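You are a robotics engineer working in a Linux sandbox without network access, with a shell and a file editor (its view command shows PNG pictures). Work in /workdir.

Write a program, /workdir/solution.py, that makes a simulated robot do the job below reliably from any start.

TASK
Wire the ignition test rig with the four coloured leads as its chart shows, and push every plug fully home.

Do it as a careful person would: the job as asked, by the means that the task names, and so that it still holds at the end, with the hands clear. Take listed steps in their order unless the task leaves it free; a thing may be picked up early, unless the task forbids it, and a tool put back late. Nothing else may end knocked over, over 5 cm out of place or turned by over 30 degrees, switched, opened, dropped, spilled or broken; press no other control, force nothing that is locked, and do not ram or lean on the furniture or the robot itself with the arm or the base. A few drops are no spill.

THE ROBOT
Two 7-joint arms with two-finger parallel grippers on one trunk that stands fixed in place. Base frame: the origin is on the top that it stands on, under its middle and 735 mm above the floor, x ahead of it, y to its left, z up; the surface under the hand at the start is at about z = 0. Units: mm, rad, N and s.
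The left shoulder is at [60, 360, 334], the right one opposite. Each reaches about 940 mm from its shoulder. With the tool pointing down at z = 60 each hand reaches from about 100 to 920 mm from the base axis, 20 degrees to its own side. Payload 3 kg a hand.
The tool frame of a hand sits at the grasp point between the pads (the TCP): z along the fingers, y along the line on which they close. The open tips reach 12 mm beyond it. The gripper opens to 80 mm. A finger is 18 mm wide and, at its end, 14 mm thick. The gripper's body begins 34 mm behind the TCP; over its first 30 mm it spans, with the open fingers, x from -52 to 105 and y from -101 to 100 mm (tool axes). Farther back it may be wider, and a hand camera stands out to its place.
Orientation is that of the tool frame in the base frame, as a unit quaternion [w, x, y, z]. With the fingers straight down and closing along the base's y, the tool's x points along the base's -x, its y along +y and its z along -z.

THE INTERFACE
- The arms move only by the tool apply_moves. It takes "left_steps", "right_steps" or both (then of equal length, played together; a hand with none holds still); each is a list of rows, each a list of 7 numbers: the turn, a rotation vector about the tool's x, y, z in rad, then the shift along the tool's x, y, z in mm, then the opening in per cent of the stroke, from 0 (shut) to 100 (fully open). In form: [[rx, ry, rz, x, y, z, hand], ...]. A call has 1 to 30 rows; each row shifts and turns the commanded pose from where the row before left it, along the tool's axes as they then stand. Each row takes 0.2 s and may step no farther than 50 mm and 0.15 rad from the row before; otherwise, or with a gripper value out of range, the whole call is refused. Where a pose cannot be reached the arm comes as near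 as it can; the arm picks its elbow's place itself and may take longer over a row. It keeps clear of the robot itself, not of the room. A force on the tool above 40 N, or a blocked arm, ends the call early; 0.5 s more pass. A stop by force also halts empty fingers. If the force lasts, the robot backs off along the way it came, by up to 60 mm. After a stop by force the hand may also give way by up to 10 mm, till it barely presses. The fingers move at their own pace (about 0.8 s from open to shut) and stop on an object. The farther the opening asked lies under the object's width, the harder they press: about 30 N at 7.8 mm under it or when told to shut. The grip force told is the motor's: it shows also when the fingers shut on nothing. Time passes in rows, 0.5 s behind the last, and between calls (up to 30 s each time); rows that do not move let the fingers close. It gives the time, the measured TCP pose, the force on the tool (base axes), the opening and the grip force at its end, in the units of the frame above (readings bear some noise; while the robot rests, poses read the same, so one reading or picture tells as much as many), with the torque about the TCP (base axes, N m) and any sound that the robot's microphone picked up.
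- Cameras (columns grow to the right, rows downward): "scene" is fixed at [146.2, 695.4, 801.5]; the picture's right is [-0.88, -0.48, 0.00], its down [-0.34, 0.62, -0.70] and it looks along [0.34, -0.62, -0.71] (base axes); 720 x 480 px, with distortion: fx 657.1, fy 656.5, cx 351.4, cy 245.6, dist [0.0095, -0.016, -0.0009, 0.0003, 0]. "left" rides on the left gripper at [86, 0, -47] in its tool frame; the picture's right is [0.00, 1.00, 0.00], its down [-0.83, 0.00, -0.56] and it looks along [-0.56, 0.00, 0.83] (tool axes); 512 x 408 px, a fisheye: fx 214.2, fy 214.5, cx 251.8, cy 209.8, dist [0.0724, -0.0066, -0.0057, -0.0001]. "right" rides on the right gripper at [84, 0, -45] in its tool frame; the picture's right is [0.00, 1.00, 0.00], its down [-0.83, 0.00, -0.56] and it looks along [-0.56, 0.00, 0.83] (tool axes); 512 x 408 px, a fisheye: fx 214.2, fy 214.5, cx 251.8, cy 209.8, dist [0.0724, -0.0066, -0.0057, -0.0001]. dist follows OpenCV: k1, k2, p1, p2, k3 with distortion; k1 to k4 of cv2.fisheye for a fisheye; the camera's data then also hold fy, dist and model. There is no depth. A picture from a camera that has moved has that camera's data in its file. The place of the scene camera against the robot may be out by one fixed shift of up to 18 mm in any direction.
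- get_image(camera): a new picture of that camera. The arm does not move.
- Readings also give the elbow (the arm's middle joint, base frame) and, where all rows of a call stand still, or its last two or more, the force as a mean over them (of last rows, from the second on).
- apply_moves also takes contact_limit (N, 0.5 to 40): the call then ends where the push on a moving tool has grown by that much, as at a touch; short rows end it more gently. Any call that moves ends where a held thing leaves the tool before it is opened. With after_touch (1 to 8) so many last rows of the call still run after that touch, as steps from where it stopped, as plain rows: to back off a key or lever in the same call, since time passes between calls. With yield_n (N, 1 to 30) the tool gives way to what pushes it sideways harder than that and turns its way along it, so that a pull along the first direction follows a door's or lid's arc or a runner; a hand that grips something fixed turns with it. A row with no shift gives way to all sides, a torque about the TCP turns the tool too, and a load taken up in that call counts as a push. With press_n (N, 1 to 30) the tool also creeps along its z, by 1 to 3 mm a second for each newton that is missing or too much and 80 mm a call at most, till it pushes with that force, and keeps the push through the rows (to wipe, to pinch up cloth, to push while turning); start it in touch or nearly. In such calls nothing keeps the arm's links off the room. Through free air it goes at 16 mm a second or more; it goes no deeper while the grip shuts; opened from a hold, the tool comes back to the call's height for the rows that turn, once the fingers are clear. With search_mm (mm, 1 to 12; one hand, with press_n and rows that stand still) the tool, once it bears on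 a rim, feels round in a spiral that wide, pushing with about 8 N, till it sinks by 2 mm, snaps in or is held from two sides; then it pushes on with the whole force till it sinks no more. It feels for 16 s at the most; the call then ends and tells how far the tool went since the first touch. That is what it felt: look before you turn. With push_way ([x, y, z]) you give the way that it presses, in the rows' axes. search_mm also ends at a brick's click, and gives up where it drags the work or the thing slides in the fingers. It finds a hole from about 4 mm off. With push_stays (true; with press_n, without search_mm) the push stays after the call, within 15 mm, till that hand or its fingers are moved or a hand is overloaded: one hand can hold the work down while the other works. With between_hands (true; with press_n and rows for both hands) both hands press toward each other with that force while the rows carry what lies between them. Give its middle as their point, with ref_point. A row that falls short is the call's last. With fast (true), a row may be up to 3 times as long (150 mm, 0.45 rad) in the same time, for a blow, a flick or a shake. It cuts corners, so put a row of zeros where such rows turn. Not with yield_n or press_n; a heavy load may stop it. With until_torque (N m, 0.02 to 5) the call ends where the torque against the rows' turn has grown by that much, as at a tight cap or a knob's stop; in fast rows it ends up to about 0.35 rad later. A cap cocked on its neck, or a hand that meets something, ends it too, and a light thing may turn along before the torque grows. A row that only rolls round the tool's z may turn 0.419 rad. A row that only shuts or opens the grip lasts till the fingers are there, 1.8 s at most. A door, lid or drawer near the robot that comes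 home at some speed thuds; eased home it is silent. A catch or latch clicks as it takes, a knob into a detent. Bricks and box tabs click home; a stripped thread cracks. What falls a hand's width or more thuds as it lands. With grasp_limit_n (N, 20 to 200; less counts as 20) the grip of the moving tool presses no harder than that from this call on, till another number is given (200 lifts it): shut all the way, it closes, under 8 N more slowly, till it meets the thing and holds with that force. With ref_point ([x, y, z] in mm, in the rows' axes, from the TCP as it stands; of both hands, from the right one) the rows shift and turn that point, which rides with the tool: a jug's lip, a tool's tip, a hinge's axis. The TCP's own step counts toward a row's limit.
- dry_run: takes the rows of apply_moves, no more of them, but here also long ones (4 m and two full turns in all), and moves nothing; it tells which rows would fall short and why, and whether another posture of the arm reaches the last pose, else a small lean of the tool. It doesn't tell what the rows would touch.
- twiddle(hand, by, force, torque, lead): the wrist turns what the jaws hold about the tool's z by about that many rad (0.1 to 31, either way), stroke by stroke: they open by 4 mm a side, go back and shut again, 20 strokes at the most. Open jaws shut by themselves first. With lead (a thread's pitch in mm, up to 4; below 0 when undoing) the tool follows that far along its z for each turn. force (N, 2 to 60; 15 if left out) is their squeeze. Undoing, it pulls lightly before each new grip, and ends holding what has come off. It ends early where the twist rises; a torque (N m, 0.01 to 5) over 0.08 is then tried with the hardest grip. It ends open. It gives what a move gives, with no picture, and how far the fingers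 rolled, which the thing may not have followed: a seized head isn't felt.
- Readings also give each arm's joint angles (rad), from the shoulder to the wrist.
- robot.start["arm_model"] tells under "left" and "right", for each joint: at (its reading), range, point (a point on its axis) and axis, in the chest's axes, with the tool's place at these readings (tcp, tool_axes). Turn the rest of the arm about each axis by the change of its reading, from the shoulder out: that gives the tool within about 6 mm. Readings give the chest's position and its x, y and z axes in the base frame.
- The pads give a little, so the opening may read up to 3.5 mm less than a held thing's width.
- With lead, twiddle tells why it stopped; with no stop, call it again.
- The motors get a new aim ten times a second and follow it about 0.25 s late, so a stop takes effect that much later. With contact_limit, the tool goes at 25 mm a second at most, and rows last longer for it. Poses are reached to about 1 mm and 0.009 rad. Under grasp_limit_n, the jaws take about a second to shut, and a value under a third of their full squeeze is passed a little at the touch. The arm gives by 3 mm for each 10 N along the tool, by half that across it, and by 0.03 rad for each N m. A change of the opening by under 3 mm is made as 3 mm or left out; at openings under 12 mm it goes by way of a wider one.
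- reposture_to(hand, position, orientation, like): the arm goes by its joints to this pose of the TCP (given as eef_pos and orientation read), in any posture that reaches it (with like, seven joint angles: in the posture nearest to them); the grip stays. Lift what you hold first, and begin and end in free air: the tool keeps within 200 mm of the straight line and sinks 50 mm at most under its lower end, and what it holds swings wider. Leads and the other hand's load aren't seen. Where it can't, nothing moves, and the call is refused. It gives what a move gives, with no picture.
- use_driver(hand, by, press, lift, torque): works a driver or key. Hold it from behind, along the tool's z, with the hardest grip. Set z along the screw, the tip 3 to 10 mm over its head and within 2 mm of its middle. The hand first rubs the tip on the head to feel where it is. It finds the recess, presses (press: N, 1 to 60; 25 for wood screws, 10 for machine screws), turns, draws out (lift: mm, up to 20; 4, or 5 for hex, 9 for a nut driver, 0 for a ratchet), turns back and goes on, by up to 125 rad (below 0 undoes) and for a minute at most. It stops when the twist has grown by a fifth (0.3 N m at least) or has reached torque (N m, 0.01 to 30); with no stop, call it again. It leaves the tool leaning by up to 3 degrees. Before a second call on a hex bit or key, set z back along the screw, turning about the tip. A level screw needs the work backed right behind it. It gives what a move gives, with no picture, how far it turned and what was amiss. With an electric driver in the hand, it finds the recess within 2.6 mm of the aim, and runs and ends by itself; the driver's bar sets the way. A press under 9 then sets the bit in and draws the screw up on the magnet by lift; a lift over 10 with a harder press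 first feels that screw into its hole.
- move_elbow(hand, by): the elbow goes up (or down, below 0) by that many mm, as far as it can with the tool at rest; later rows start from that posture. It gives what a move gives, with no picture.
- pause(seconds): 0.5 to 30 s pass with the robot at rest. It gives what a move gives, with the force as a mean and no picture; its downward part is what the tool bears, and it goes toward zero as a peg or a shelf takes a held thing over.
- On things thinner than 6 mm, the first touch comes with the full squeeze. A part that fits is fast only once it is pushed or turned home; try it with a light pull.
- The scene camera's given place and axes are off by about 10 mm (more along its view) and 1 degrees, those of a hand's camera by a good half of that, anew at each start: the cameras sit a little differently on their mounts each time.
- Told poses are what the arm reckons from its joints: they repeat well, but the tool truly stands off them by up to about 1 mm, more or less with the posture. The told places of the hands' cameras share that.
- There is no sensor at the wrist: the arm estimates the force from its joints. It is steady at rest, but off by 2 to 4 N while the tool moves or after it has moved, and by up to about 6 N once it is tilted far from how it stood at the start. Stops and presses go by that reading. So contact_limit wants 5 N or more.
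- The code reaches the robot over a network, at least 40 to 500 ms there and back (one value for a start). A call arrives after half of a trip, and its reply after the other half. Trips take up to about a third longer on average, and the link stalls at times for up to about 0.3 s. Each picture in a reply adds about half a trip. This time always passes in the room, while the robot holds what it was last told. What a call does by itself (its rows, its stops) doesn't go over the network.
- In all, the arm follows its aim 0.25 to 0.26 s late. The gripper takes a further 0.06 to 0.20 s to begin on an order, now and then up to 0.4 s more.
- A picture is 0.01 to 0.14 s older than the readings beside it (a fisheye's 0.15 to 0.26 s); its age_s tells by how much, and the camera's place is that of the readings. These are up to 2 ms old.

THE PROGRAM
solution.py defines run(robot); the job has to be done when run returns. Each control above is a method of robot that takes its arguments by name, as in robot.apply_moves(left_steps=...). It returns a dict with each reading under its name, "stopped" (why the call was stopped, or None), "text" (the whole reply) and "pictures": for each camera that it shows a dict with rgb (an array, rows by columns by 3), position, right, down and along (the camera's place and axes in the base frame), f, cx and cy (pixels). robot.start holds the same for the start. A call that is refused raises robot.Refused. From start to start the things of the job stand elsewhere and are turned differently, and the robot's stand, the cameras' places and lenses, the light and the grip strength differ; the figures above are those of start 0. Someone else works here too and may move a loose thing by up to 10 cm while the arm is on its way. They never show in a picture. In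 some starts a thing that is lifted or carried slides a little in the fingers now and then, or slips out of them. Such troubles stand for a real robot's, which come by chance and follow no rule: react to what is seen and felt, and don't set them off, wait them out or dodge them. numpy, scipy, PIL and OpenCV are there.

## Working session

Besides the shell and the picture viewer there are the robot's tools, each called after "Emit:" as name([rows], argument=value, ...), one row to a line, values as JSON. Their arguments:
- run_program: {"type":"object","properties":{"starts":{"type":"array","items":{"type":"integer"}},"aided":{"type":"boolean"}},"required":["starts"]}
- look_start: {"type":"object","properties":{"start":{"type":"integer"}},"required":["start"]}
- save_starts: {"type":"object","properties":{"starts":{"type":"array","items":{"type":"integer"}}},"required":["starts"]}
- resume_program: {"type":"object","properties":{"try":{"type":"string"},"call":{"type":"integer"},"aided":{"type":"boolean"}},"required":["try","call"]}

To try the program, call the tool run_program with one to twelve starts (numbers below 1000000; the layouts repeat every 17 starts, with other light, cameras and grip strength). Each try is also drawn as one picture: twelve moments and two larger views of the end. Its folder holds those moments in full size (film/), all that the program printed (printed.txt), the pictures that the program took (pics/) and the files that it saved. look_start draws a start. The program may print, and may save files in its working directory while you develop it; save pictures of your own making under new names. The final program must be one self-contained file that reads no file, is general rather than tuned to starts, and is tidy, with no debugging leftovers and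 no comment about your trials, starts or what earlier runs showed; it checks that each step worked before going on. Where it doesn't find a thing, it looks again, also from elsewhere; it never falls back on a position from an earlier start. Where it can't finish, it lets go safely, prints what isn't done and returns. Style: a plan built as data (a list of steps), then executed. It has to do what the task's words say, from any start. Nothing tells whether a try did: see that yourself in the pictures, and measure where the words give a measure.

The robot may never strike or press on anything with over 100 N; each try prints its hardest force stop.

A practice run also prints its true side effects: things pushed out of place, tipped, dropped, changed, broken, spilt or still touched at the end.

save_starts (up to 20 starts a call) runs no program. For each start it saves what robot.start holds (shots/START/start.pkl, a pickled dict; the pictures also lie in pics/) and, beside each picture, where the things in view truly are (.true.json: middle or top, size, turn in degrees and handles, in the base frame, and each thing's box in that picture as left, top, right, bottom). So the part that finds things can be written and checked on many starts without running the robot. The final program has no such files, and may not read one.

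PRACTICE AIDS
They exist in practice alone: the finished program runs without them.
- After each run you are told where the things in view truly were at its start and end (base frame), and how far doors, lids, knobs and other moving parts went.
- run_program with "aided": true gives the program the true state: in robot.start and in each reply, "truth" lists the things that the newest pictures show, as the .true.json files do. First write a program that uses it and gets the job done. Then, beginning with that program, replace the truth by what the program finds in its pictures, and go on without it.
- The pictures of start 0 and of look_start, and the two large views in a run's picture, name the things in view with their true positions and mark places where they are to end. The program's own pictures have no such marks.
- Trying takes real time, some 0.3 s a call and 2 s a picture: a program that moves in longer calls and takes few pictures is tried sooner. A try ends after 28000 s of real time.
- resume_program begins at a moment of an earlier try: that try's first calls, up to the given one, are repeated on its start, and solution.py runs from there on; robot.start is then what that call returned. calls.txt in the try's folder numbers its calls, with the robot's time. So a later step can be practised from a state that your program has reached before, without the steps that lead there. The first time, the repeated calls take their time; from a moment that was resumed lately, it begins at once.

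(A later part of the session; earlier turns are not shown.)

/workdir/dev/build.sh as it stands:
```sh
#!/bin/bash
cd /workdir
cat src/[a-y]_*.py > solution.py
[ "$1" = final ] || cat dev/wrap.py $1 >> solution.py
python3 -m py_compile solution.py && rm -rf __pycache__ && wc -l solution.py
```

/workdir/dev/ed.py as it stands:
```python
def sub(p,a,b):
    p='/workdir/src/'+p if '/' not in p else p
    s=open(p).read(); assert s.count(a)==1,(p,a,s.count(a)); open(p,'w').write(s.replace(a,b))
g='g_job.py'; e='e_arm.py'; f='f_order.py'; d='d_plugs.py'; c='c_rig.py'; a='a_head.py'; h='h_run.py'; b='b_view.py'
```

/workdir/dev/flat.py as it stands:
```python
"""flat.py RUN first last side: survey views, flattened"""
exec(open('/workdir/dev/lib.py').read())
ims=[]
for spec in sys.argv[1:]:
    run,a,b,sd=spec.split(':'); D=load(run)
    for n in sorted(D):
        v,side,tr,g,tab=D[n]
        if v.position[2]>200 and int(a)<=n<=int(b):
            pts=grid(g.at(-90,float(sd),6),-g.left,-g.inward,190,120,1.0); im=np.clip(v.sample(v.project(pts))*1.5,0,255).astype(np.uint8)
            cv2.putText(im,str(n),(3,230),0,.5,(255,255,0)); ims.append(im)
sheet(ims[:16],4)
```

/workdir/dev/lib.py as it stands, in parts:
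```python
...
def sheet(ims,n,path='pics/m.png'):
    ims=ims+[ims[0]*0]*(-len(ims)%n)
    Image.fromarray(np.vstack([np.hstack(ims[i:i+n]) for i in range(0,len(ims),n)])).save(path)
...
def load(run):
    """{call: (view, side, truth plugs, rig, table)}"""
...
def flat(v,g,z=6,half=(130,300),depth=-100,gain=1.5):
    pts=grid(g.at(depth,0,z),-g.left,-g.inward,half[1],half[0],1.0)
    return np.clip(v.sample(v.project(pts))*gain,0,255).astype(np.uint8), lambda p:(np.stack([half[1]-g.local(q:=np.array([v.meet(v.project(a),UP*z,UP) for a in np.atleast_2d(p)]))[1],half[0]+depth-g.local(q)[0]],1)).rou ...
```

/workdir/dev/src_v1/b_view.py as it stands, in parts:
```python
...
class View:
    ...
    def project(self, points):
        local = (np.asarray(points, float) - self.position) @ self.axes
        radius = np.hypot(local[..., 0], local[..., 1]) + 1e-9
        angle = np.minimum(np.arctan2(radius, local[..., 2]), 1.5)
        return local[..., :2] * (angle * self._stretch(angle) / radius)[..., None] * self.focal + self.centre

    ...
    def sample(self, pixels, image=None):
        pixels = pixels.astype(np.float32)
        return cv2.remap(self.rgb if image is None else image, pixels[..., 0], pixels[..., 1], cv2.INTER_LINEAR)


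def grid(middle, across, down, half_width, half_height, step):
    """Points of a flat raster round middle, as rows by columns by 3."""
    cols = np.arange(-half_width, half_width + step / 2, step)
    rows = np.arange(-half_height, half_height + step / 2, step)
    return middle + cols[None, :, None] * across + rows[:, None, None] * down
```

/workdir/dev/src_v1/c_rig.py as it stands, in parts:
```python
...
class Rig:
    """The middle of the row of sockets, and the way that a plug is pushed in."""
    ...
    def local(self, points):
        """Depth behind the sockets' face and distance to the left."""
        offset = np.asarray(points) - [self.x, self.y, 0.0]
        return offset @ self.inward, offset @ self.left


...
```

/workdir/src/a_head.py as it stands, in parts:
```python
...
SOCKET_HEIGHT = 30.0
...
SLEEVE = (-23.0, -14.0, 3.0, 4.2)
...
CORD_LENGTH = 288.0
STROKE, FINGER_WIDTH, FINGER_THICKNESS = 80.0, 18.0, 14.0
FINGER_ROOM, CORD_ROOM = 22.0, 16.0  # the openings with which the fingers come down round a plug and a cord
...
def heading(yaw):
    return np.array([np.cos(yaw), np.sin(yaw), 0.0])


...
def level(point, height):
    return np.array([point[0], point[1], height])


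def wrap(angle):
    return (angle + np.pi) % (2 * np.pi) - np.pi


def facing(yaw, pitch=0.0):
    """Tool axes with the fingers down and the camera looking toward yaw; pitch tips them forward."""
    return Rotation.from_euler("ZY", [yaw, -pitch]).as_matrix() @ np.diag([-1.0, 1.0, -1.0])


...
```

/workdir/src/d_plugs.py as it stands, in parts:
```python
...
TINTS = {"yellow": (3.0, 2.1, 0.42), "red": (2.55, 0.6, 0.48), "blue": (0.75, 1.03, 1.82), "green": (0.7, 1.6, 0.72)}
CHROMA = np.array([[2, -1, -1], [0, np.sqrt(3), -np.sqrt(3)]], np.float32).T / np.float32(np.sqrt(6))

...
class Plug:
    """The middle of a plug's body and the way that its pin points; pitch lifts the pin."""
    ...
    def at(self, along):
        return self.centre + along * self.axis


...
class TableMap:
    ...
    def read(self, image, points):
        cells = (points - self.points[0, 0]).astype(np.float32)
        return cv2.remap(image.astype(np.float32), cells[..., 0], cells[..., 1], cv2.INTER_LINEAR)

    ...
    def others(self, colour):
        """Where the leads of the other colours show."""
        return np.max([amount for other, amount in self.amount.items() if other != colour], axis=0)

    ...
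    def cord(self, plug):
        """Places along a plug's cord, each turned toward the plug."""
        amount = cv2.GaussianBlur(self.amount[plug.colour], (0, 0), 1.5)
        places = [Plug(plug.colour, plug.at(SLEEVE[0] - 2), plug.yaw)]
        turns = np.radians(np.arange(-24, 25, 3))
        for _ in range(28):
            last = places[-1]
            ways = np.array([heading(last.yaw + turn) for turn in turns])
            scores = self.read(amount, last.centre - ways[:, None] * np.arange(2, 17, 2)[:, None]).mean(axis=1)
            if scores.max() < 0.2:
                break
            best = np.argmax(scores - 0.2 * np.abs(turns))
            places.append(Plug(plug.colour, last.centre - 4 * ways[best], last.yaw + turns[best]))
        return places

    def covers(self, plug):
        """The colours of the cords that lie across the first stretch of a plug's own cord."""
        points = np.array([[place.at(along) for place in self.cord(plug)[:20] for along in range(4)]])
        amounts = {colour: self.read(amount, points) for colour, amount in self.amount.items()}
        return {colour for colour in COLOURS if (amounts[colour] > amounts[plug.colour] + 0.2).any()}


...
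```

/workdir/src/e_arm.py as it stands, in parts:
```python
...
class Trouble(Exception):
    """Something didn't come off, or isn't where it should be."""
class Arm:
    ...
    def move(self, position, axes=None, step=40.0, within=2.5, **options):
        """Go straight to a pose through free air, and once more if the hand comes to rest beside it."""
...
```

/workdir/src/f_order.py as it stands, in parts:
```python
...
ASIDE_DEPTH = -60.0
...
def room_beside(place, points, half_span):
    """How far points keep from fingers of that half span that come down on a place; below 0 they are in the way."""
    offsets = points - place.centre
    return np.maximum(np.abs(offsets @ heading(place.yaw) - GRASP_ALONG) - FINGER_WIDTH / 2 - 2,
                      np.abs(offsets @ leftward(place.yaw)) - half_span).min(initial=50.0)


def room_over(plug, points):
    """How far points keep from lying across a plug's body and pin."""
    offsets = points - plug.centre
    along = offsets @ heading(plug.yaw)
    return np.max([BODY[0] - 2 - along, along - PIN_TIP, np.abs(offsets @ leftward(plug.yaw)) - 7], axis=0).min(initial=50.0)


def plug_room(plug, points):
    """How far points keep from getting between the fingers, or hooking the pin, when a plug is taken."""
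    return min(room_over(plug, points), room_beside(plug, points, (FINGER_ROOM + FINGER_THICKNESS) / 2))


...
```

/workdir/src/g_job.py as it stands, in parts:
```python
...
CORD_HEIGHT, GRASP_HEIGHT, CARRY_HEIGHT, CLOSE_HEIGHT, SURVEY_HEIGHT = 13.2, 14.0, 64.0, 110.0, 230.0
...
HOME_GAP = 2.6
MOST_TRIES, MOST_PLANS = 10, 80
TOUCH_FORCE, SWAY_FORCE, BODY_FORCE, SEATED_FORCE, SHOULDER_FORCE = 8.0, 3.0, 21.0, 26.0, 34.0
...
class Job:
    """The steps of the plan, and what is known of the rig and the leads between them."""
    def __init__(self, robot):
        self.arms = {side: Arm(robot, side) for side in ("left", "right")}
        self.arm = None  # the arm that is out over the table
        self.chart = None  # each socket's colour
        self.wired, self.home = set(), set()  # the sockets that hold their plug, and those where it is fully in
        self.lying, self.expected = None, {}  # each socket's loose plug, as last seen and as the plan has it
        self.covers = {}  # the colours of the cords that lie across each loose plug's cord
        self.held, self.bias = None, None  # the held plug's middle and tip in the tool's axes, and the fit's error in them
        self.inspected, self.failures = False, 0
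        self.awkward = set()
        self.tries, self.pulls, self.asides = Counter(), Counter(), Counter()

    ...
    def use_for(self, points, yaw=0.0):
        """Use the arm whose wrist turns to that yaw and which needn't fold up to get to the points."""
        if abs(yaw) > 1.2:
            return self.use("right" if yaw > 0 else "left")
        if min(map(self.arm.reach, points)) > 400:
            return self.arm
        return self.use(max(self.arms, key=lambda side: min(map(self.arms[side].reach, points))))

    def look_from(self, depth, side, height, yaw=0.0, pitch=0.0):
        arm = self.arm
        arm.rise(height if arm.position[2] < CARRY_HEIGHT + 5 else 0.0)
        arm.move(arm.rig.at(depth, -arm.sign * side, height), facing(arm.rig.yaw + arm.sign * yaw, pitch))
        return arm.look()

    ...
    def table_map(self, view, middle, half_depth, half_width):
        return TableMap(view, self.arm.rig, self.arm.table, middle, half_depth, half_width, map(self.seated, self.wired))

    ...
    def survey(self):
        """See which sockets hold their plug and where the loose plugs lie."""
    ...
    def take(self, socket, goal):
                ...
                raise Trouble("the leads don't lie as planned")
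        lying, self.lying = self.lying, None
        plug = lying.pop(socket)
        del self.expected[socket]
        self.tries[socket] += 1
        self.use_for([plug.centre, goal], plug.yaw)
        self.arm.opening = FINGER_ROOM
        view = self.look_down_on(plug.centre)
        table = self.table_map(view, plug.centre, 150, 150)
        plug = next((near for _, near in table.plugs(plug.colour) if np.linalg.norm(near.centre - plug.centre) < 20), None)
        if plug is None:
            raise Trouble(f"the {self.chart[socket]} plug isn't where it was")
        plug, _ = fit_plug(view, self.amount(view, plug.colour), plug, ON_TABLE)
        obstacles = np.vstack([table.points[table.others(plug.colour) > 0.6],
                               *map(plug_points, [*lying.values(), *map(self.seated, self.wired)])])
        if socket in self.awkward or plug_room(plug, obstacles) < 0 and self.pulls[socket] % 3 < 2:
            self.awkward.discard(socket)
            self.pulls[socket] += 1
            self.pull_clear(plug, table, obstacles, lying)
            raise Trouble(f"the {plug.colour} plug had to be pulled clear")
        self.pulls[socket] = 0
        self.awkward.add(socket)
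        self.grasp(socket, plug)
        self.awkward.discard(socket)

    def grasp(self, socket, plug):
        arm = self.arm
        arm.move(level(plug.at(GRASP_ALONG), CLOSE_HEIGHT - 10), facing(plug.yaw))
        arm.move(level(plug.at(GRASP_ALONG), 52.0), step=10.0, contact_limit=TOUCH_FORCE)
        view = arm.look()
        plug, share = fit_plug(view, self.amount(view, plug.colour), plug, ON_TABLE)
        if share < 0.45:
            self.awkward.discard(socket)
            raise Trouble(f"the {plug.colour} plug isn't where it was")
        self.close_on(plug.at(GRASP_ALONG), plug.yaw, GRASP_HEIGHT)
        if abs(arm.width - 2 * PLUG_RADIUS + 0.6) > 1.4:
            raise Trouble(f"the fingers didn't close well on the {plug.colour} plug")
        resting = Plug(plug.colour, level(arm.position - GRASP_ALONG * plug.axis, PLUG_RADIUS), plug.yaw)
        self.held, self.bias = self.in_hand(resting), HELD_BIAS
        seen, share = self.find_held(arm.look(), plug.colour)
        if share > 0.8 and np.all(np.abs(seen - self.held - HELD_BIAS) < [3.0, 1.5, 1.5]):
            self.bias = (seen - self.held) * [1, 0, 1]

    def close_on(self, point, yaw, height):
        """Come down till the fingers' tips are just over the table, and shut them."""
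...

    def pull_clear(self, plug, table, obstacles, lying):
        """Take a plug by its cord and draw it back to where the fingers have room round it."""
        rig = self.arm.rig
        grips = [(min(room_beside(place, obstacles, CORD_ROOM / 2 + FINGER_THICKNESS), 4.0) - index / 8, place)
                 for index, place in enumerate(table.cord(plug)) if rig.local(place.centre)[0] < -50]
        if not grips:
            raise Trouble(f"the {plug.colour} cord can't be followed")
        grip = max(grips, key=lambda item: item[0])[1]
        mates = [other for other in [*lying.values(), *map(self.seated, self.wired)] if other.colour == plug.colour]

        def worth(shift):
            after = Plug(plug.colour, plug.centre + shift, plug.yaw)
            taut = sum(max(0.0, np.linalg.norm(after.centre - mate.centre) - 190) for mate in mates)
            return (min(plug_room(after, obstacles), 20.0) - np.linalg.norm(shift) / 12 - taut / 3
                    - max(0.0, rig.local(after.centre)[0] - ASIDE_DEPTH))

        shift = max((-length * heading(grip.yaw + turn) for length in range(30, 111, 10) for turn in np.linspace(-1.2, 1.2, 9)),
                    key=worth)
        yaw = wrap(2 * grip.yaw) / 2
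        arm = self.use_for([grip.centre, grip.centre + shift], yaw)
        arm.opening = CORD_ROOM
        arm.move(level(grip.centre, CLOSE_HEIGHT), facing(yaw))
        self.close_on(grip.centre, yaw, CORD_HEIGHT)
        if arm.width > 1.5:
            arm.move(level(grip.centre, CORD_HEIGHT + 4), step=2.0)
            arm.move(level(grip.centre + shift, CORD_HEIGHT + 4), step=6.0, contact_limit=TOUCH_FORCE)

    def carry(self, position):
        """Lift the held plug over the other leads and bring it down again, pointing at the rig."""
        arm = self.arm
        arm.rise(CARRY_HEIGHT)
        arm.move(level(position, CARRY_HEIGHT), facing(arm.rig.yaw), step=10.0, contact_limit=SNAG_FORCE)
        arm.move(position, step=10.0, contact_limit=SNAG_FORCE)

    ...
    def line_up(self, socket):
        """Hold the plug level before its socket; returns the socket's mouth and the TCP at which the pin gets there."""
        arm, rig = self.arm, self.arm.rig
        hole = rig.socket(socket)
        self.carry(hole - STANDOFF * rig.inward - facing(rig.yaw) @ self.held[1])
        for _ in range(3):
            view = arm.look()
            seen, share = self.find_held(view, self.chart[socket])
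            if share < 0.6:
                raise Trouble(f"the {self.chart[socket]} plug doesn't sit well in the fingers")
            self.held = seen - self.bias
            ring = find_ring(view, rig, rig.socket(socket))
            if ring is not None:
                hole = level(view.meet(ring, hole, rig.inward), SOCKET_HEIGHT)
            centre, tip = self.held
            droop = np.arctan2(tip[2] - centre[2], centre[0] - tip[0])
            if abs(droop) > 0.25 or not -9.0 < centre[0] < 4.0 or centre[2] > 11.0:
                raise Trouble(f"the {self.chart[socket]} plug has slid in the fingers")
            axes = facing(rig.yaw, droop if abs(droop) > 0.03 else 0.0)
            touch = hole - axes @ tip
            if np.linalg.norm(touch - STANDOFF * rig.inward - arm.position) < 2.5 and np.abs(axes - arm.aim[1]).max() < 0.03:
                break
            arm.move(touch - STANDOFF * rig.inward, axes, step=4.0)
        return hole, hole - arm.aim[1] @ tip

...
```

```bash
cd /workdir; cp -r src dev/src_v2; python3 - <<'E'
exec(open('/workdir/dev/ed.py').read())
sub(d,'''        """Places along a plug's cord, each turned toward the plug."""
        amount = cv2.GaussianBlur(self.amount[plug.colour], (0, 0), 1.5)
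        places = [Plug(plug.colour, plug.at(SLEEVE[0] - 2), plug.yaw)]
        turns = np.radians(np.arange(-24, 25, 3))
        for _ in range(28):
''','''        """Places along a plug's cord, also under other cords, each turned toward the plug."""
        amount = cv2.GaussianBlur(np.maximum(self.amount[plug.colour], 0.5 * self.others(plug.colour)), (0, 0), 1.5)
        places = [Plug(plug.colour, plug.at(SLEEVE[0] - 2), plug.yaw)]
        turns = np.radians(np.arange(-24, 25, 3))
        for _ in range(44):
''')
sub(d,'''last.centre - 4 * ways[best]''','''last.centre - CORD_STEP * ways[best]''')
sub(d,'''CHROMA = np''','''CORD_STEP = 4.0
CHROMA = np''')
sub(d,'''    def covers(self, plug):''','''    def bare(self, place):
        """Whether a lead's own colour shows at a place."""
        return self.read(self.amount[place.colour], grid(place.centre, *np.eye(3)[:2], 2, 2, 1.0)).mean() > 0.3

    def covers(self, plug):''')
sub(f,'''def plug_room(plug, points):
    """How far points keep from getting between the fingers, or hooking the pin, when a plug is taken."""
    return min(room_over(plug, points), room_beside(plug, points, (FINGER_ROOM + FINGER_THICKNESS) / 2))
''','''def finger_span(opening, points):
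    """How far fingers that stand on the table reach from their middle, at the height of each point."""
    return opening / 2 + np.interp(points[:, 2], (8.0, SOCKET_HEIGHT), (FINGER_THICKNESS / 2, 24.0))


def plug_room(plug, points):
    """How far points keep from the fingers, and from hooking the pin, when a plug is taken."""
    return min(room_over(plug, points), room_beside(plug, points, finger_span(FINGER_ROOM, points)))


def trailed(plug, grip, goal):
    """Where a plug comes to lie when its cord is drawn from grip to goal, and by how much it turns."""
    centre, span = plug.centre, np.linalg.norm(plug.centre - grip)
    for hand in np.linspace(grip, goal, 8):
        centre = hand + span * (centre - hand) / np.linalg.norm(centre - hand)
    turn = wrap(np.arctan2(*(centre - goal)[1::-1]) - np.arctan2(*(plug.centre - grip)[1::-1]))
    return Plug(plug.colour, centre, wrap(plug.yaw + turn)), turn
''')
sub(g,'''MOST_TRIES, MOST_PLANS = 10, 80''','''MOST_TRIES, MOST_PLANS = 16, 90''')
sub(g,'''        self.awkward = set()
''','''        self.awkward, self.cord_grips = set(), []  # the sockets whose plug a grasp missed; where cords have been taken
''')
sub(g,'''        table = self.table_map(view, plug.centre, 150, 150)
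        plug = next(''','''        table, obstacles = self.surroundings(view, plug, lying)
        plug = next(''')
sub(g,'''        obstacles = np.vstack([table.points[table.others(plug.colour) > 0.6],
                               *map(plug_points, [*lying.values(), *map(self.seated, self.wired)])])
''','')
sub(g,'''self.pull_clear(plug, table, obstacles, lying)''','''self.pull_clear(plug, lying)''')
sub(g,'''    def grasp(self, socket, plug):''','''    def surroundings(self, view, plug, lying):
        """The table round a plug, and points on all else that lies there or stands out of the rig."""
        table, wired = self.table_map(view, plug.centre, 200, 200), list(map(self.seated, self.wired))
        return table, np.vstack([table.points[::2, ::2][table.others(plug.colour)[::2, ::2] > 0.6],
                                 *map(plug_points, [*lying.values(), *wired]),
                                 *(other.at(along) for other in wired for along in (-30.0, -40.0))])

    def grasp(self, socket, plug):''')
s=open('/workdir/src/g_job.py').read()
i=s.index('    def pull_clear'); j=s.index('    def carry(self')
s=s[:i]+'''    def pull_clear(self, plug, lying):
        """Take a plug by its cord and draw it to where the fingers have room round it."""
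        rig = self.arm.rig
        depth, side = rig.local(plug.centre)
        table, obstacles = self.surroundings(self.look_from(depth - 20.0, -self.arm.sign * side, 170.0), plug, lying)
        mates = [other.at(SLEEVE[0]) for other in [*lying.values(), *map(self.seated, self.wired)] if other.colour == plug.colour]

        def ease(grip):
            length, place = grip
            used = sum(np.linalg.norm(place.centre - earlier) < 12 for earlier in self.cord_grips)
            return min(room_beside(place, obstacles, finger_span(CORD_ROOM, obstacles) + 7), 4.0) - length / 32 - 4 * used

        grips = [(index * CORD_STEP, place) for index, place in enumerate(table.cord(plug))
                 if table.bare(place) and rig.local(place.centre)[0] < -50]
        if not grips:
            raise Trouble(f"the {plug.colour} cord can't be followed")
        length, grip = max(grips, key=ease)
        self.cord_grips.append(grip.centre)

        def worth(goal):
            after, turn = trailed(plug, grip.centre, goal)
            taut = sum(max(0.0, np.linalg.norm(goal - mate) - 0.85 * (CORD_LENGTH - length)) for mate in mates)
            too_near = max(0.0, rig.local(after.centre)[0] - ASIDE_DEPTH, rig.local(goal)[0] - ASIDE_DEPTH)
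            return (min(plug_room(after, obstacles), 20.0) - np.linalg.norm(goal - grip.centre) / 12 - taut / 3 - too_near
                    - 4 * abs(turn) - 10 * max(0.0, abs(after.yaw - rig.yaw) - 1.2))

        goal = max((grip.centre + way * heading(yaw) for way in range(30, 131, 10) for yaw in np.radians(range(0, 360, 15))),
                   key=worth)
        yaw, turn = wrap(2 * grip.yaw) / 2, trailed(plug, grip.centre, goal)[1]
        arm = self.use_for([grip.centre, goal], yaw + turn / 2)
        arm.opening = CORD_ROOM
        arm.move(level(grip.centre, CLOSE_HEIGHT), facing(yaw))
        self.close_on(grip.centre, yaw, CORD_HEIGHT)
        if arm.width > 1.5:
            arm.move(level(grip.centre, CORD_HEIGHT + 4), step=2.0)
            arm.move(level(goal, CORD_HEIGHT + 4), facing(yaw + turn), step=6.0, contact_limit=TOUCH_FORCE)

'''+s[j:]
open('/workdir/src/g_job.py','w').write(s)
sub(g,'''centre[2] > 11.0''','''centre[2] > 12.5''')
E
cat > dev/t11.py <<'E'
"""offline pull_clear on survey pictures: RUN:call:socket"""
exec(open('/workdir/dev/lib.py').read())
class A: pass
chart='yellow yellow red blue red blue green green'.split(); ims=[]
for spec in sys.argv[1:]:
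    run,n,s=spec.split(':'); v,side,tr,g,tab=load(run)[int(n)]
    j=Job.__new__(Job); a=j.arm=A(); a.rig=g; a.table=tab; a.sign=1; a.width=3; j.chart=chart; j.home=set(); j.look_from=lambda *a: v; j.cord_grips=[]
    j.survey(); ly=dict(j.lying); p=ly.pop(int(s)); mv=[]
    a.move=lambda *x,**k: mv.append(x); j.use_for=lambda *x: a; j.close_on=lambda *x: None
    im,to=flat(v,g,half=(140,190),depth=-120) if 0 else (None,None)
    sd=g.local(p.centre)[1]; pts=grid(g.at(-120,sd,6),-g.left,-g.inward,190,150,1.0); im=np.clip(v.sample(v.project(pts))*1.5,0,255).astype(np.uint8)
    to=lambda q:(int(190+sd-g.local(q)[1]),int(150-120-g.local(q)[0]))
    for q in j.surroundings(v,p,ly)[0].cord(p): cv2.circle(im,to(q.centre),0,(255,255,255),-1)
    for k in range(2):
        t=time.time(); j.pull_clear(p,ly); t=time.time()-t; g0,g1=mv[-3][0],mv[-1][0]; g0[2]=g1[2]=6
        af,turn=trailed(p,g0,g1); col=[(255,255,0),(255,0,255)][k]
        cv2.arrowedLine(im,to(g0),to(g1),col,1); cv2.line(im,to(af.at(-23)),to(af.at(14)),col,3); print(spec,g0,g1,round(turn,2),round(t,2))
    ims.append(im)
sheet(ims,4)
E
grep -E "> pull_clear|> take|\] lying" runs/010_start11/log.txt runs/013_start11/log.txt runs/014_start28/log.txt runs/014_start45/log.txt | grep -B2 pull_clear | cut -c1-70
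```

```text
runs/010_start11/log.txt:[277 632s] > take 5 [ 414.18 -140.06   30.  ]
runs/010_start11/log.txt:[277 632s] lying {4:<r [356.1 -57.9   6. ] -1
runs/010_start11/log.txt:[279 634s] > pull_clear <b [ 375.1 -263.3    
--
runs/013_start11/log.txt:[283 644s] > take 5 [ 414.41 -139.96   30.  ]
runs/013_start11/log.txt:[283 644s] lying {4:<r [355.3 -56.9   6. ] -1
runs/013_start11/log.txt:[285 648s] > pull_clear <b [ 366.6 -266.2    
--
runs/013_start11/log.txt:[316 739s] > take 5 [ 414.41 -139.96   30.  ]
runs/013_start11/log.txt:[316 739s] lying {4:<r [355.7 -56.8   6. ] -1
runs/013_start11/log.txt:[318 744s] > pull_clear <b [ 338.7 -263.9    
--
runs/014_start28/log.txt:[285 523s] > take 6 [ 415.97 -181.89   30.  ]
runs/014_start28/log.txt:[288 532s] lying {4:<r [358.  -56.2   6. ] -1
runs/014_start28/log.txt:[290 535s] > pull_clear <g [ 305.8 -111.8    
--
runs/014_start45/log.txt:[294 525s] > take 6 [ 414.95 -181.91   30.  ]
runs/014_start45/log.txt:[297 534s] lying {4:<r [356.7 -57.    6. ] -1
runs/014_start45/log.txt:[299 537s] > pull_clear <g [ 302.9 -113.6    
```

```bash
cd /workdir; python3 dev/t11.py 014_start25:328:6 010_start11:277:5 013_start11:316:5 014_start28:288:6
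```

```text
014_start25:328:6 [291.5  -54.81   6.  ] [ 220.79 -125.52    6.  ] 0.57 0.08
014_start25:328:6 [280.71 -66.58   6.  ] [ 230.71 -153.19    6.  ] 0.6 0.08Traceback (most recent call last):
  File "/workdir/dev/t11.py", line 6, in <module>
    run,n,s=spec.split(':'); v,side,tr,g,tab=load(run)[int(n)]
                                             ~~~~~~~~~^^^^^^^^
KeyError: 277
```

View /workdir/pics/m.png

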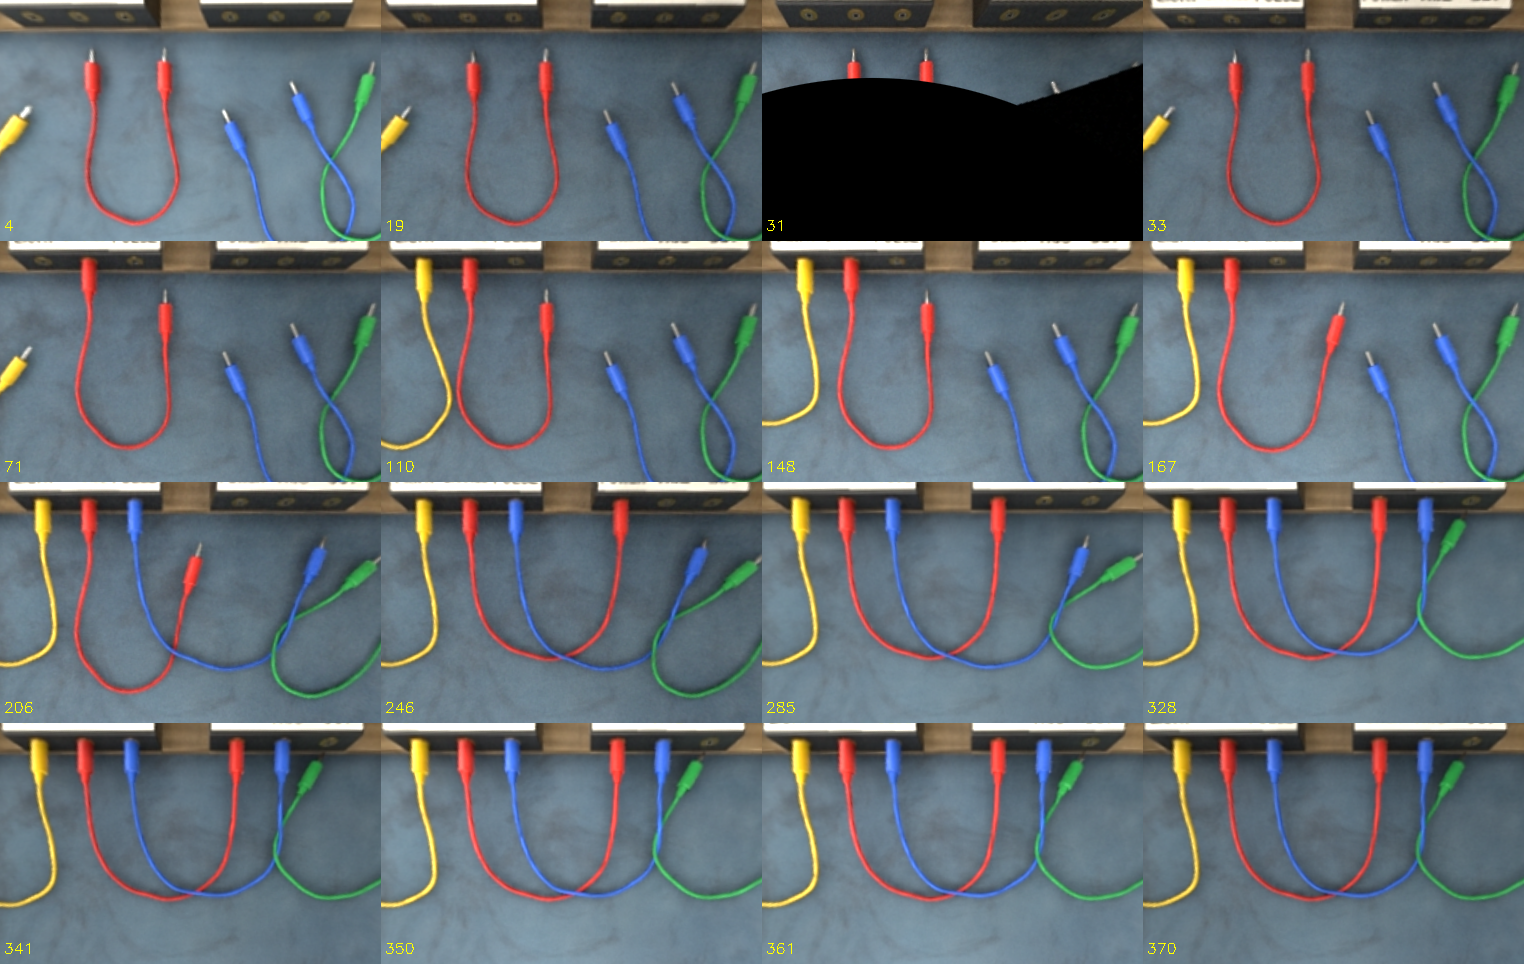

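```bash
cd /workdir; sed -i 's/v,side,tr,g,tab=load(run)\[int(n)\]/D=load(run); v,side,tr,g,tab=D[min((k for k in D if D[k][0].position[2]>260),key=lambda k:abs(k-int(n)))]/' dev/t11.py; python3 dev/t11.py 014_start25:328:6 010_start11:277:5 013_start11:316:5 014_start28:288:6; grep -n "picture" runs/010_start11/log.txt | sed -n '38,46p' | cut -c1-60;  ls runs/010_start11/pics | wc -l; grep -c picture runs/010_start11/log.txt
```

```text
014_start25:328:6 [291.5  -54.81   6.  ] [ 220.79 -125.52    6.  ] 0.57 0.08
014_start25:328:6 [280.71 -66.58   6.  ] [ 230.71 -153.19    6.  ] 0.6 0.08
010_start11:277:5 [ 362.65 -240.53    6.  ] [ 312.65 -240.53    6.  ] 0.83 0.07
010_start11:277:5 [ 313.07 -173.37    6.  ] [ 298.07 -147.38    6.  ] -0.02 0.07
013_start11:316:5 [ 315.67 -194.29    6.  ] [255.67 -90.37   6.  ] 0.17 0.07
013_start11:316:5 [ 310.03 -183.7     6.  ] [250.03 -79.77   6.  ] 0.14 0.07
014_start28:288:6 [ 285.76 -143.51    6.  ] [ 250.76 -204.13    6.  ] 0.04 0.07
014_start28:288:6 [ 275.54 -155.8     6.  ] [ 240.54 -216.42    6.  ] 0.06 0.07
318:[196 439s]    picture left y[404,175,29]-1/92 y[404,82,3
321:[198 444s]    picture left y[404,175,29]-1/92 y[404,82,3
326:[201 450s]    picture left y[404,175,29]-1/92 y[404,82,3
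332:[205 457s]    picture left y[404,175,29]-1/92 y[404,82,3
342:[209 470s]    picture left y[404,175,29]-1/92 y[404,82,3
382:[237 528s]    picture left y[404,175,29]-1/92 y[404,82,3
397:[240 534s]    picture left y[404,175,29]-1/92 y[404,82,3
402:[243 541s]    picture left y[404,175,29]-1/92 y[404,82,3
408:[247 549s]    picture left y[404,175,29]-1/92 y[404,82,3
162
78
```

View /workdir/pics/m.png

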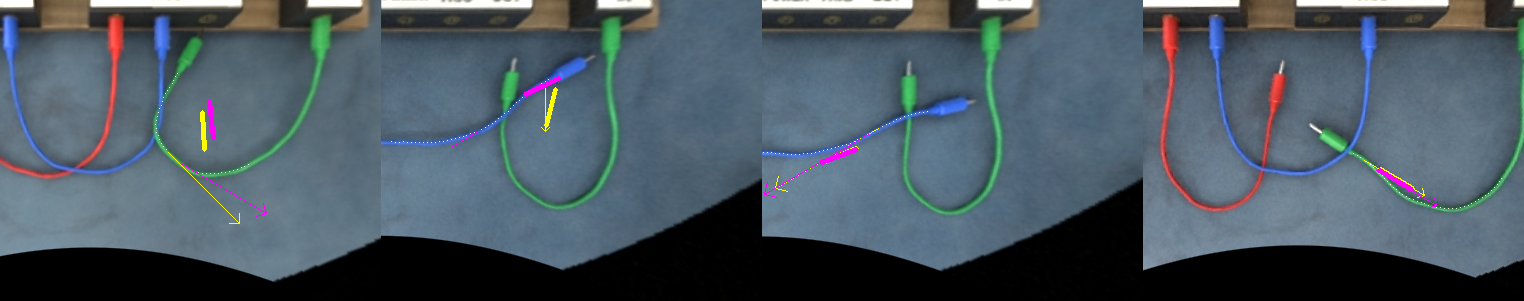

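```bash
cd /workdir; cat > dev/mkres.py <<'E'
"""mkres.py RUN side home: an experiment that goes on from a resumed moment with that run's calibration"""
import pickle,sys,numpy as np
cal=pickle.load(open(f'/workdir/runs/{sys.argv[1]}/cal.pkl','rb'))
cal={s:[list(map(float,x)) for x in v] for s,v in cal.items()}
open('/workdir/dev/xr.py','w').write(f'''
_init = Job.__init__
def _resumed(self, robot):
    _init(self, robot)
    cal = {cal!r}
    for s, (m, r, t) in cal.items():
        a = self.arms[s]; a.mount, a.rig, a.table = np.array(m), Rig(*r), np.array(t, np.float32); a.opening = a.width
    _pickle.dump(cal, open('cal.pkl', 'wb'))
    self.chart = 'yellow yellow red blue red blue green green'.split(); self.arm = self.arms[{sys.argv[2]!r}]; self.home = set({sys.argv[3]})
Job.__init__ = _resumed
''')
E
python3 dev/mkres.py 014_start25 left "[0,1,2,3,4,5,7]"; dev/build.sh dev/xr.py; sed -n '326,332p' runs/014_start25/calls.txt | cut -c1-150
```

```text
1233 solution.py
326 762.9 s apply_moves
327 764.8 s apply_moves
328 765.5 s get_image
329 768.8 s apply_moves
330 769.4 s get_image
331 772.8 s apply_moves
332 776.2 s apply_moves
```

Emit:
resume_program(try="014_start25", call=328, aided=true)

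```text
start 25: the program ran to its end; ended at 981 s after 85 calls; force stops 1, the hardest at 75 N; side effects: none; picture: runs/015_start25/film.png
truly, at the start (base frame, mm): yellow patch lead middle [263.0, 305.0, 3.0]; yellow plug middle [361.0, 278.0, 6.0], turned -126.0 degrees; yellow plug middle [319.0, 220.0, 6.0], turned -126.0 degrees; red patch lead middle [276.0, 105.0, 3.0]; red plug middle [371.0, 143.0, 6.0], turned -89.0 degrees; red plug middle [371.0, 71.0, 6.0], turned -89.0 degrees; blue patch lead middle [239.0, -70.0, 3.0]; blue plug middle [312.0, 1.0, 6.0], turned -66.0 degrees; blue plug middle [340.0, -66.0, 6.0], turned -66.0 degrees; green patch lead middle [258.0, -133.0, 4.0]; green plug middle [359.0, -130.0, 6.0], turned -108.0 degrees; green plug middle [336.0, -198.0, 6.0], turned -109.0 degrees
truly, at the end (base frame, mm): yellow patch lead middle [311.0, 229.0, 14.0]; yellow plug middle [404.0, 275.0, 30.0], turned -90.0 degrees; yellow plug middle [404.0, 182.0, 30.0], turned -90.0 degrees; red patch lead middle [313.0, 72.0, 14.0]; red plug middle [404.0, 140.0, 30.0], turned -90.0 degrees; red plug middle [404.0, 2.0, 30.0], turned -90.0 degrees; blue patch lead middle [313.0, 28.0, 16.0]; blue plug middle [404.0, 98.0, 30.0], turned -90.0 degrees; blue plug middle [404.0, -40.0, 30.0], turned -90.0 degrees; green patch lead middle [311.0, -133.0, 15.0]; green plug middle [404.0, -82.0, 30.0], turned -90.0 degrees; green plug middle [404.0, -185.0, 30.0], turned -90.0 degrees
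wire: the green plug had to be pulled clear
wire: the green plug had to be pulled clear
all plugs are home
```

```bash
cd /workdir; grep -vE "  fit|< find_held|> find_held" runs/015_start25/log.txt | sed -E 's/y\[404[^ ]* //g; s/r\[404[^ ]* //g; s/b\[404[^ ]* //g' | cut -c1-230 | head -75; python3 dev/flat.py 015_start25:0:420:-100
```

```text
[0 0s] > make_plan
[0 0s] < make_plan ((survey))
[0 0s] > survey
[1 767s]      apply l (384.40, 24.60, 229.60) F (1.00, 0.70, 1.30) w 24.10 j [ 0.3 -0.1  0.5  2.5  0.1  0.8  0.7] e 311 
[2 767s]    picture left g[395,-75,7]-31/83 g[404,-185,30]0/90
[2 767s] lying {6:<g [392.9 -76.1   6. ] -29.0 0.0>} {0, 1, 2, 3, 4, 5, 7} {0, 1, 2, 3, 4, 5, 7} {6:{'blue'}}
[2 767s] > make_plan
[2 767s] < make_plan ((wire, 6), (inspect))
[2 767s] > wire 6
[2 767s] > take 6 [414.29 -82.6   30.  ]
[3 771s]      apply l (448.20, -75.50, 109.00) F (0.90, -1.70, 1.00) w 21.10 j [ 0.4  0.5  0.4  2.1 -0.3  0.6  1.1] e 241 
[4 771s]    picture left g[395,-75,7]-31/83 g[404,-185,30]0/90
[4 771s] > surroundings View <g [392.9 -76.1   6. ] -29.0 0.0> {}
[4 771s] < surroundings (TableMap, array)
[4 771s] > pull_clear <g [391.5 -74.7   6. ] -31.4 0.0> {}
[5 775s]      apply l (372.00, -74.50, 169.00) F (-0.50, -0.50, 0.30) w 21.10 j [ 0.4  0.2  0.5  2.3 -0.2  0.7  1.1] e 262 
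[6 775s]    picture left g[395,-75,7]-31/83 g[404,-185,30]0/90
[6 775s] > surroundings View <g [391.5 -74.7   6. ] -31.4 0.0> {}
[6 775s] < surroundings (TableMap, array)
[7 778s]      apply l (288.90, -53.30, 109.30) F (1.40, -0.80, -0.20) w 15.90 j [ 0.6  0.2  0.4  2.5 -0.2  0.5  2. ] e 249 
[7 778s] > close_on [288.69 -53.81   6.  ] 0.76 13.20
[8 783s]      apply l (288.80, -53.10, 21.10) F (1.40, -0.30, 0.60) w 15.90 j [ 0.9  0.5  0.1  2.4 -0.2  0.2  2. ] e 184 
[9 786s]      apply l (289.50, -53.40, 12.80) F (0.90, -1.00, 3.40) w 15.90 j [ 1.1  0.5  0.   2.4 -0.   0.2  1.8] e 168 
[10 788s]      apply l (289.60, -53.40, 12.30) F (0.20, 0.30, 2.60) w 1.90 j [ 1.1  0.5  0.   2.4 -0.   0.2  1.8] e 168 
[11 790s]      apply l (289.20, -53.20, 15.70) F (-0.20, -0.50, 1.70) w 1.90 j [ 1.1  0.5 -0.   2.4  0.1  0.2  1.8] e 166 
[12 795s]      apply l (225.30, -116.40, 15.90) F (-0.40, 0.70, 1.20) w 1.90 j [ 1.7  0.6 -0.4  2.3  0.6  0.4  2.1] e 121 
[12 795s] ! take the green plug had to be pulled clear
[12 795s] ! wire the green plug had to be pulled clear
[12 795s] > let_go
[13 797s]      apply l (225.30, -116.50, 15.90) F (-0.70, 0.50, 1.10) w 24.10 j [ 1.7  0.6 -0.4  2.3  0.6  0.4  2.1] e 121 
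[14 800s]      apply l (224.90, -116.70, 62.70) F (-1.00, -0.10, 0.60) w 24.10 j [ 2.   0.5 -0.7  2.3  0.7  0.5  2. ] e 145 
[14 800s] > make_plan
[14 800s] < make_plan ((survey))
[14 800s] > survey
[15 809s]      apply l (225.00, -116.80, 229.70) F (0.40, -1.00, 0.00) w 24.10 j [ 2.8  0.5 -1.6  2.3  0.6  0.9  2.1] e 225 
[16 812s]      apply l (384.60, 24.80, 230.00) F (-0.20, -1.20, 0.80) w 24.10 j [ 2.6  0.3 -1.8  2.5  0.4  0.8  0.5] e 251 
[17 812s]    picture left g[307,-22,7]56/86 g[404,-185,30]0/90
[17 812s] lying {6:<g [304.2 -25.7   6. ] 57.0 0.0>} {0, 1, 2, 3, 4, 5, 7} {0, 1, 2, 3, 4, 5, 7} {}
[17 812s] > make_plan
[17 812s] < make_plan ((wire, 6), (inspect))
[17 812s] > wire 6
[17 812s] > take 6 [414.29 -82.6   30.  ]
[18 816s]      apply l (359.20, -25.50, 110.00) F (-2.10, 1.30, 0.50) w 20.70 j [ 1.9  0.4 -0.9  2.4  0.7  0.6  0.4] e 173 
[19 816s]    picture left g[307,-22,7]56/86 g[404,-185,30]0/90
[19 816s] > surroundings View <g [304.2 -25.7   6. ] 57.0 0.0> {}
[19 816s] < surroundings (TableMap, array)
[19 816s] > pull_clear <g [304.8 -24.9   6. ] 56.3 0.0> {}
[20 820s]      apply l (285.50, -24.30, 169.60) F (-1.20, -2.10, 1.80) w 20.70 j [ 2.7  0.2 -1.7  2.6  0.3  0.6  0.8] e 266 
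[21 820s]    picture left g[307,-22,7]56/86 g[404,-185,30]0/90
[21 820s] > surroundings View <g [304.8 -24.9   6. ] 56.3 0.0> {}
[21 820s] < surroundings (TableMap, array)
[22 824s]      apply l (279.90, -61.50, 109.70) F (-0.90, -1.00, 1.90) w 15.90 j [ 2.2  0.5 -1.1  2.4  0.8  0.6  1.4] e 175 
[22 824s] > close_on [279.55 -62.04   6.01] 0.88 13.20
[23 829s]      apply l (279.50, -61.30, 21.40) F (-0.20, -0.20, 2.30) w 15.90 j [ 2.   0.7 -0.7  2.3  1.   0.5  1.2] e 115 
[24 831s]      apply l (279.80, -61.70, 12.30) F (-1.90, -0.50, 1.10) w 15.90 j [ 2.   0.7 -0.7  2.3  1.1  0.5  1.2] e 109 
[25 833s]      apply l (279.80, -61.70, 12.30) F (-2.10, -0.50, 0.60) w 1.10 j [ 2.   0.7 -0.7  2.3  1.1  0.5  1.2] e 109 
[25 833s] ! take the green plug had to be pulled clear
[25 833s] ! wire the green plug had to be pulled clear
[25 833s] > let_go
[26 835s]      apply l (278.80, -61.20, 12.20) F (0.00, -0.30, 0.10) w 24.10 j [ 2.   0.7 -0.7  2.3  1.1  0.5  1.2] e 109 STOP stopped in row 1 (left hand): the force on the tool passed its limit at 75 N (the readings are from aft
[26 835s]      TEXT stops so far: 1, the hardest at 75 N
[27 838s]      apply l (279.10, -61.20, 63.40) F (-0.90, -0.10, -0.10) w 24.40 j [ 2.1  0.6 -0.9  2.4  0.9  0.5  1.3] e 143 
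[27 838s]      TEXT stops so far: 1, the hardest at 75 N
[27 838s] > make_plan
[27 838s] < make_plan ((survey))
[27 838s] > survey
[28 846s]      apply l (279.80, -61.90, 230.30) F (-0.30, -0.70, 1.10) w 24.40 j [ 2.8  0.4 -1.7  2.4  0.5  0.9  1.6] e 247 
[28 846s]      TEXT stops so far: 1, the hardest at 75 N
[29 850s]      apply l (385.20, 23.80, 229.80) F (-0.70, 1.10, 0.90) w 24.40 j [ 2.6  0.3 -1.8  2.4  0.4  0.8  0.5] e 249 
[29 850s]      TEXT stops so far: 1, the hardest at 75 N
[30 850s]    picture left g[306,-17,7]59/87 g[404,-185,30]0/90
[30 850s] lying {6:<g [304.1 -20.5   6. ] 59.0 0.0>} {0, 1, 2, 3, 4, 5, 7} {0, 1, 2, 3, 4, 5, 7} {}
[30 850s] > make_plan
[30 850s] < make_plan ((wire, 6), (inspect))
[30 850s] > wire 6
```

View /workdir/pics/m.png

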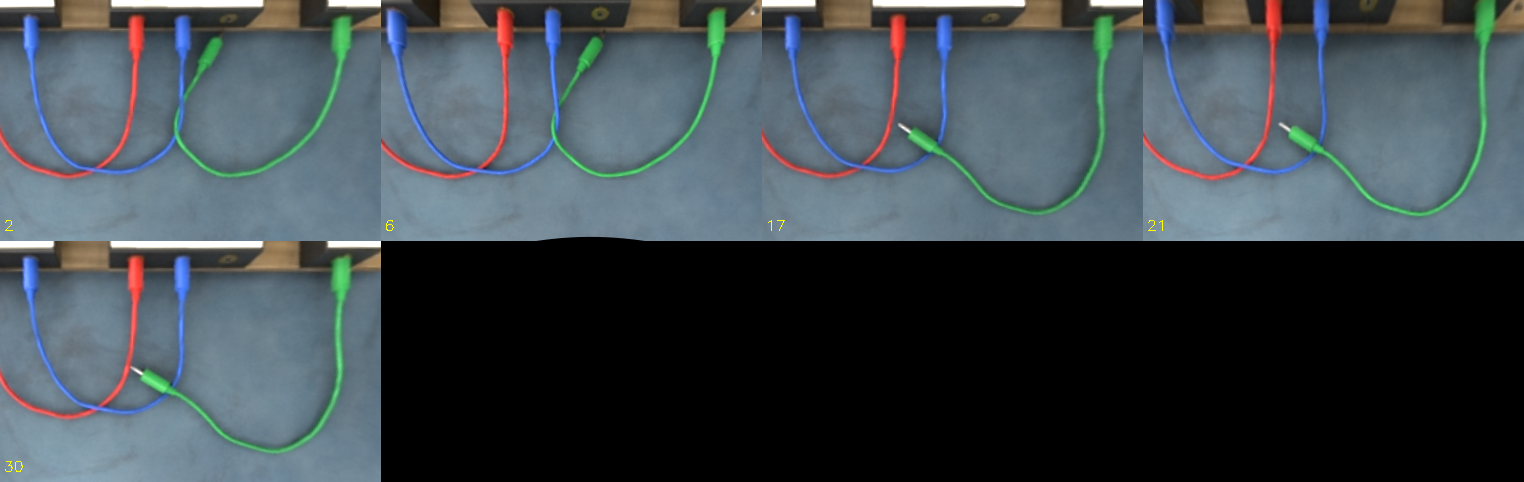

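```bash
cd /workdir; grep -h -A4 "> close_on.*13.20" runs/0*/log.txt | grep -E " w [0-3]\.[0-9]0 " | awk '{print $6,$7,$8,$14,$13}' | head -20; grep -h "can't reach" runs/009*/log.txt runs/01*/log.txt | cut -c1-100 | head; python3 - <<'E'
import glob,re,numpy as np
for h in 'lr':
    J=[]
    for f in sorted(glob.glob('/workdir/runs/01[3-5]*/log.txt')):
        j=np.array([list(map(float,m[0].split()))+[float(m[1])] for m in re.findall(r'apply %s .*? j \[(.*?)\] e (-?\d+)'%h,open(f).read())])
        if len(j): J.append(j)
        if len(j) and abs(j[:,0]).max()>2: print(f[14:-8],h,j.min(0),j.max(0))
    J=np.vstack(J); print(h,J.min(0),J.max(0))
E
grep -h "passed its limit" runs/*/log.txt | cut -c1-200 | head; sed -n '75,200p' runs/015_start25/log.txt | grep -E "STOP|TEXT h|! |held|> (grasp|wire|seat)|gap" | cut -c1-160
```

```text
-195.70, 13.40) F j 2.10
-195.70, 17.00) F j 2.10
-139.90, 14.10) F j 2.30
-139.70, 17.70) F j 2.30
-53.40, 12.30) F j 1.90
-53.20, 15.70) F j 1.90
-61.70, 12.30) F j 1.10
015_start25 l [ 0.3 -0.1 -2.4  1.8 -0.3  0.2 -0.2 95. ] [  2.8   0.8   0.5   2.6   1.2   1.5   2.1 311. ]
l [-1.8 -0.5 -2.4  1.4 -1.3  0.1 -0.2 92. ] [  2.8   1.    2.1   2.7   1.2   1.6   2.1 535. ]
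r [-1.00e-01 -3.00e-01 -4.00e-01  1.30e+00 -1.30e+00  1.00e-01  0.00e+00
 -3.99e+02] [  1.2   1.    0.7   2.7   0.1   1.5   2.1 -97. ]
[204 403s]      apply l (324.00, -43.70, 103.90) F (-2.30, 1.80, -5.50) w 24.40 j [ 0.5  0.3  0.5  2.4 -0.2  0.5  1.2] STOP stopped in row 4 (left hand): the force on the tool passed its limit at 59 N
[204 403s] ! survey the left hand didn't get to [336. -82. 230.]: stopped in row 4 (left hand): the force on the tool passed its limit at 59 N (the readings are from after the stop); the commanded pos
[204 403s] ! find_plug the left hand didn't get to [336. -82. 230.]: stopped in row 4 (left hand): the force on the tool passed its limit at 59 N (the readings are from after the stop); the commanded 
[204 403s] ! wire the left hand didn't get to [336. -82. 230.]: stopped in row 4 (left hand): the force on the tool passed its limit at 59 N (the readings are from after the stop); the commanded pose 
[206 408s]      apply l (322.20, -42.90, 108.20) F (-2.40, 3.20, -5.00) w 28.50 j [ 0.4  0.3  0.5  2.4 -0.2  0.5  1.1] STOP stopped in row 3 (left hand): the force on the tool passed its limit at 52 N
[206 408s] ! survey the left hand didn't get to [336. -82. 230.]: stopped in row 3 (left hand): the force on the tool passed its limit at 52 N (the readings are from after the stop); the commanded pos
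[206 408s] ! find_plug the left hand didn't get to [336. -82. 230.]: stopped in row 3 (left hand): the force on the tool passed its limit at 52 N (the readings are from after the stop); the commanded 
[206 408s] ! wire the left hand didn't get to [336. -82. 230.]: stopped in row 3 (left hand): the force on the tool passed its limit at 52 N (the readings are from after the stop); the commanded pose 
[208 411s]      apply l (320.90, -45.30, 109.30) F (-1.60, 5.50, -6.60) w 28.50 j [ 0.4  0.3  0.5  2.4 -0.2  0.5  1.1] STOP stopped in row 3 (left hand): the force on the tool passed its limit at 52 N
[208 411s] ! survey the left hand didn't get to [ 335. -105.  230.]: stopped in row 3 (left hand): the force on the tool passed its limit at 52 N (the readings are from after the stop); the commanded 
[30 850s] > wire 6
[32 853s] > grasp 6 <g [304.2 -19.6   6. ] 59.7 0.0>
[39 870s] > find_held View green
[39 870s] < find_held ([[  3.46   0.6    5.23] [-25.32   0.52   8.78]], 0.89)
[39 870s] held [[ -1.52  -0.08   9.2 ] [-30.52  -0.13   9.13]] [[ 2.5  0.  -2.1] [ 2.5  0.   0.1]]
[43 882s] > find_held View green
[43 882s] < find_held ([[  2.34  -0.36   6.08] [-26.44  -0.54   9.65]], 0.98)
[45 884s] > find_held View green
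[45 884s] < find_held ([[  3.05  -0.35   5.45] [-25.7   -0.54   9.24]], 1.00)
[45 884s] held [[  0.55  -0.35   7.55] [-28.2   -0.54   9.14]] [[ 2.5  0.  -2.1] [ 2.5  0.   0.1]]
[58 910s]      TEXT heard: snap | stops so far: 1, the hardest at 75 N
[75 946s] > gap View 6
[75 946s] < gap 0.52
[75 946s] > gap View 7
[75 946s] < gap 0.48
[77 949s] > gap View 4
```

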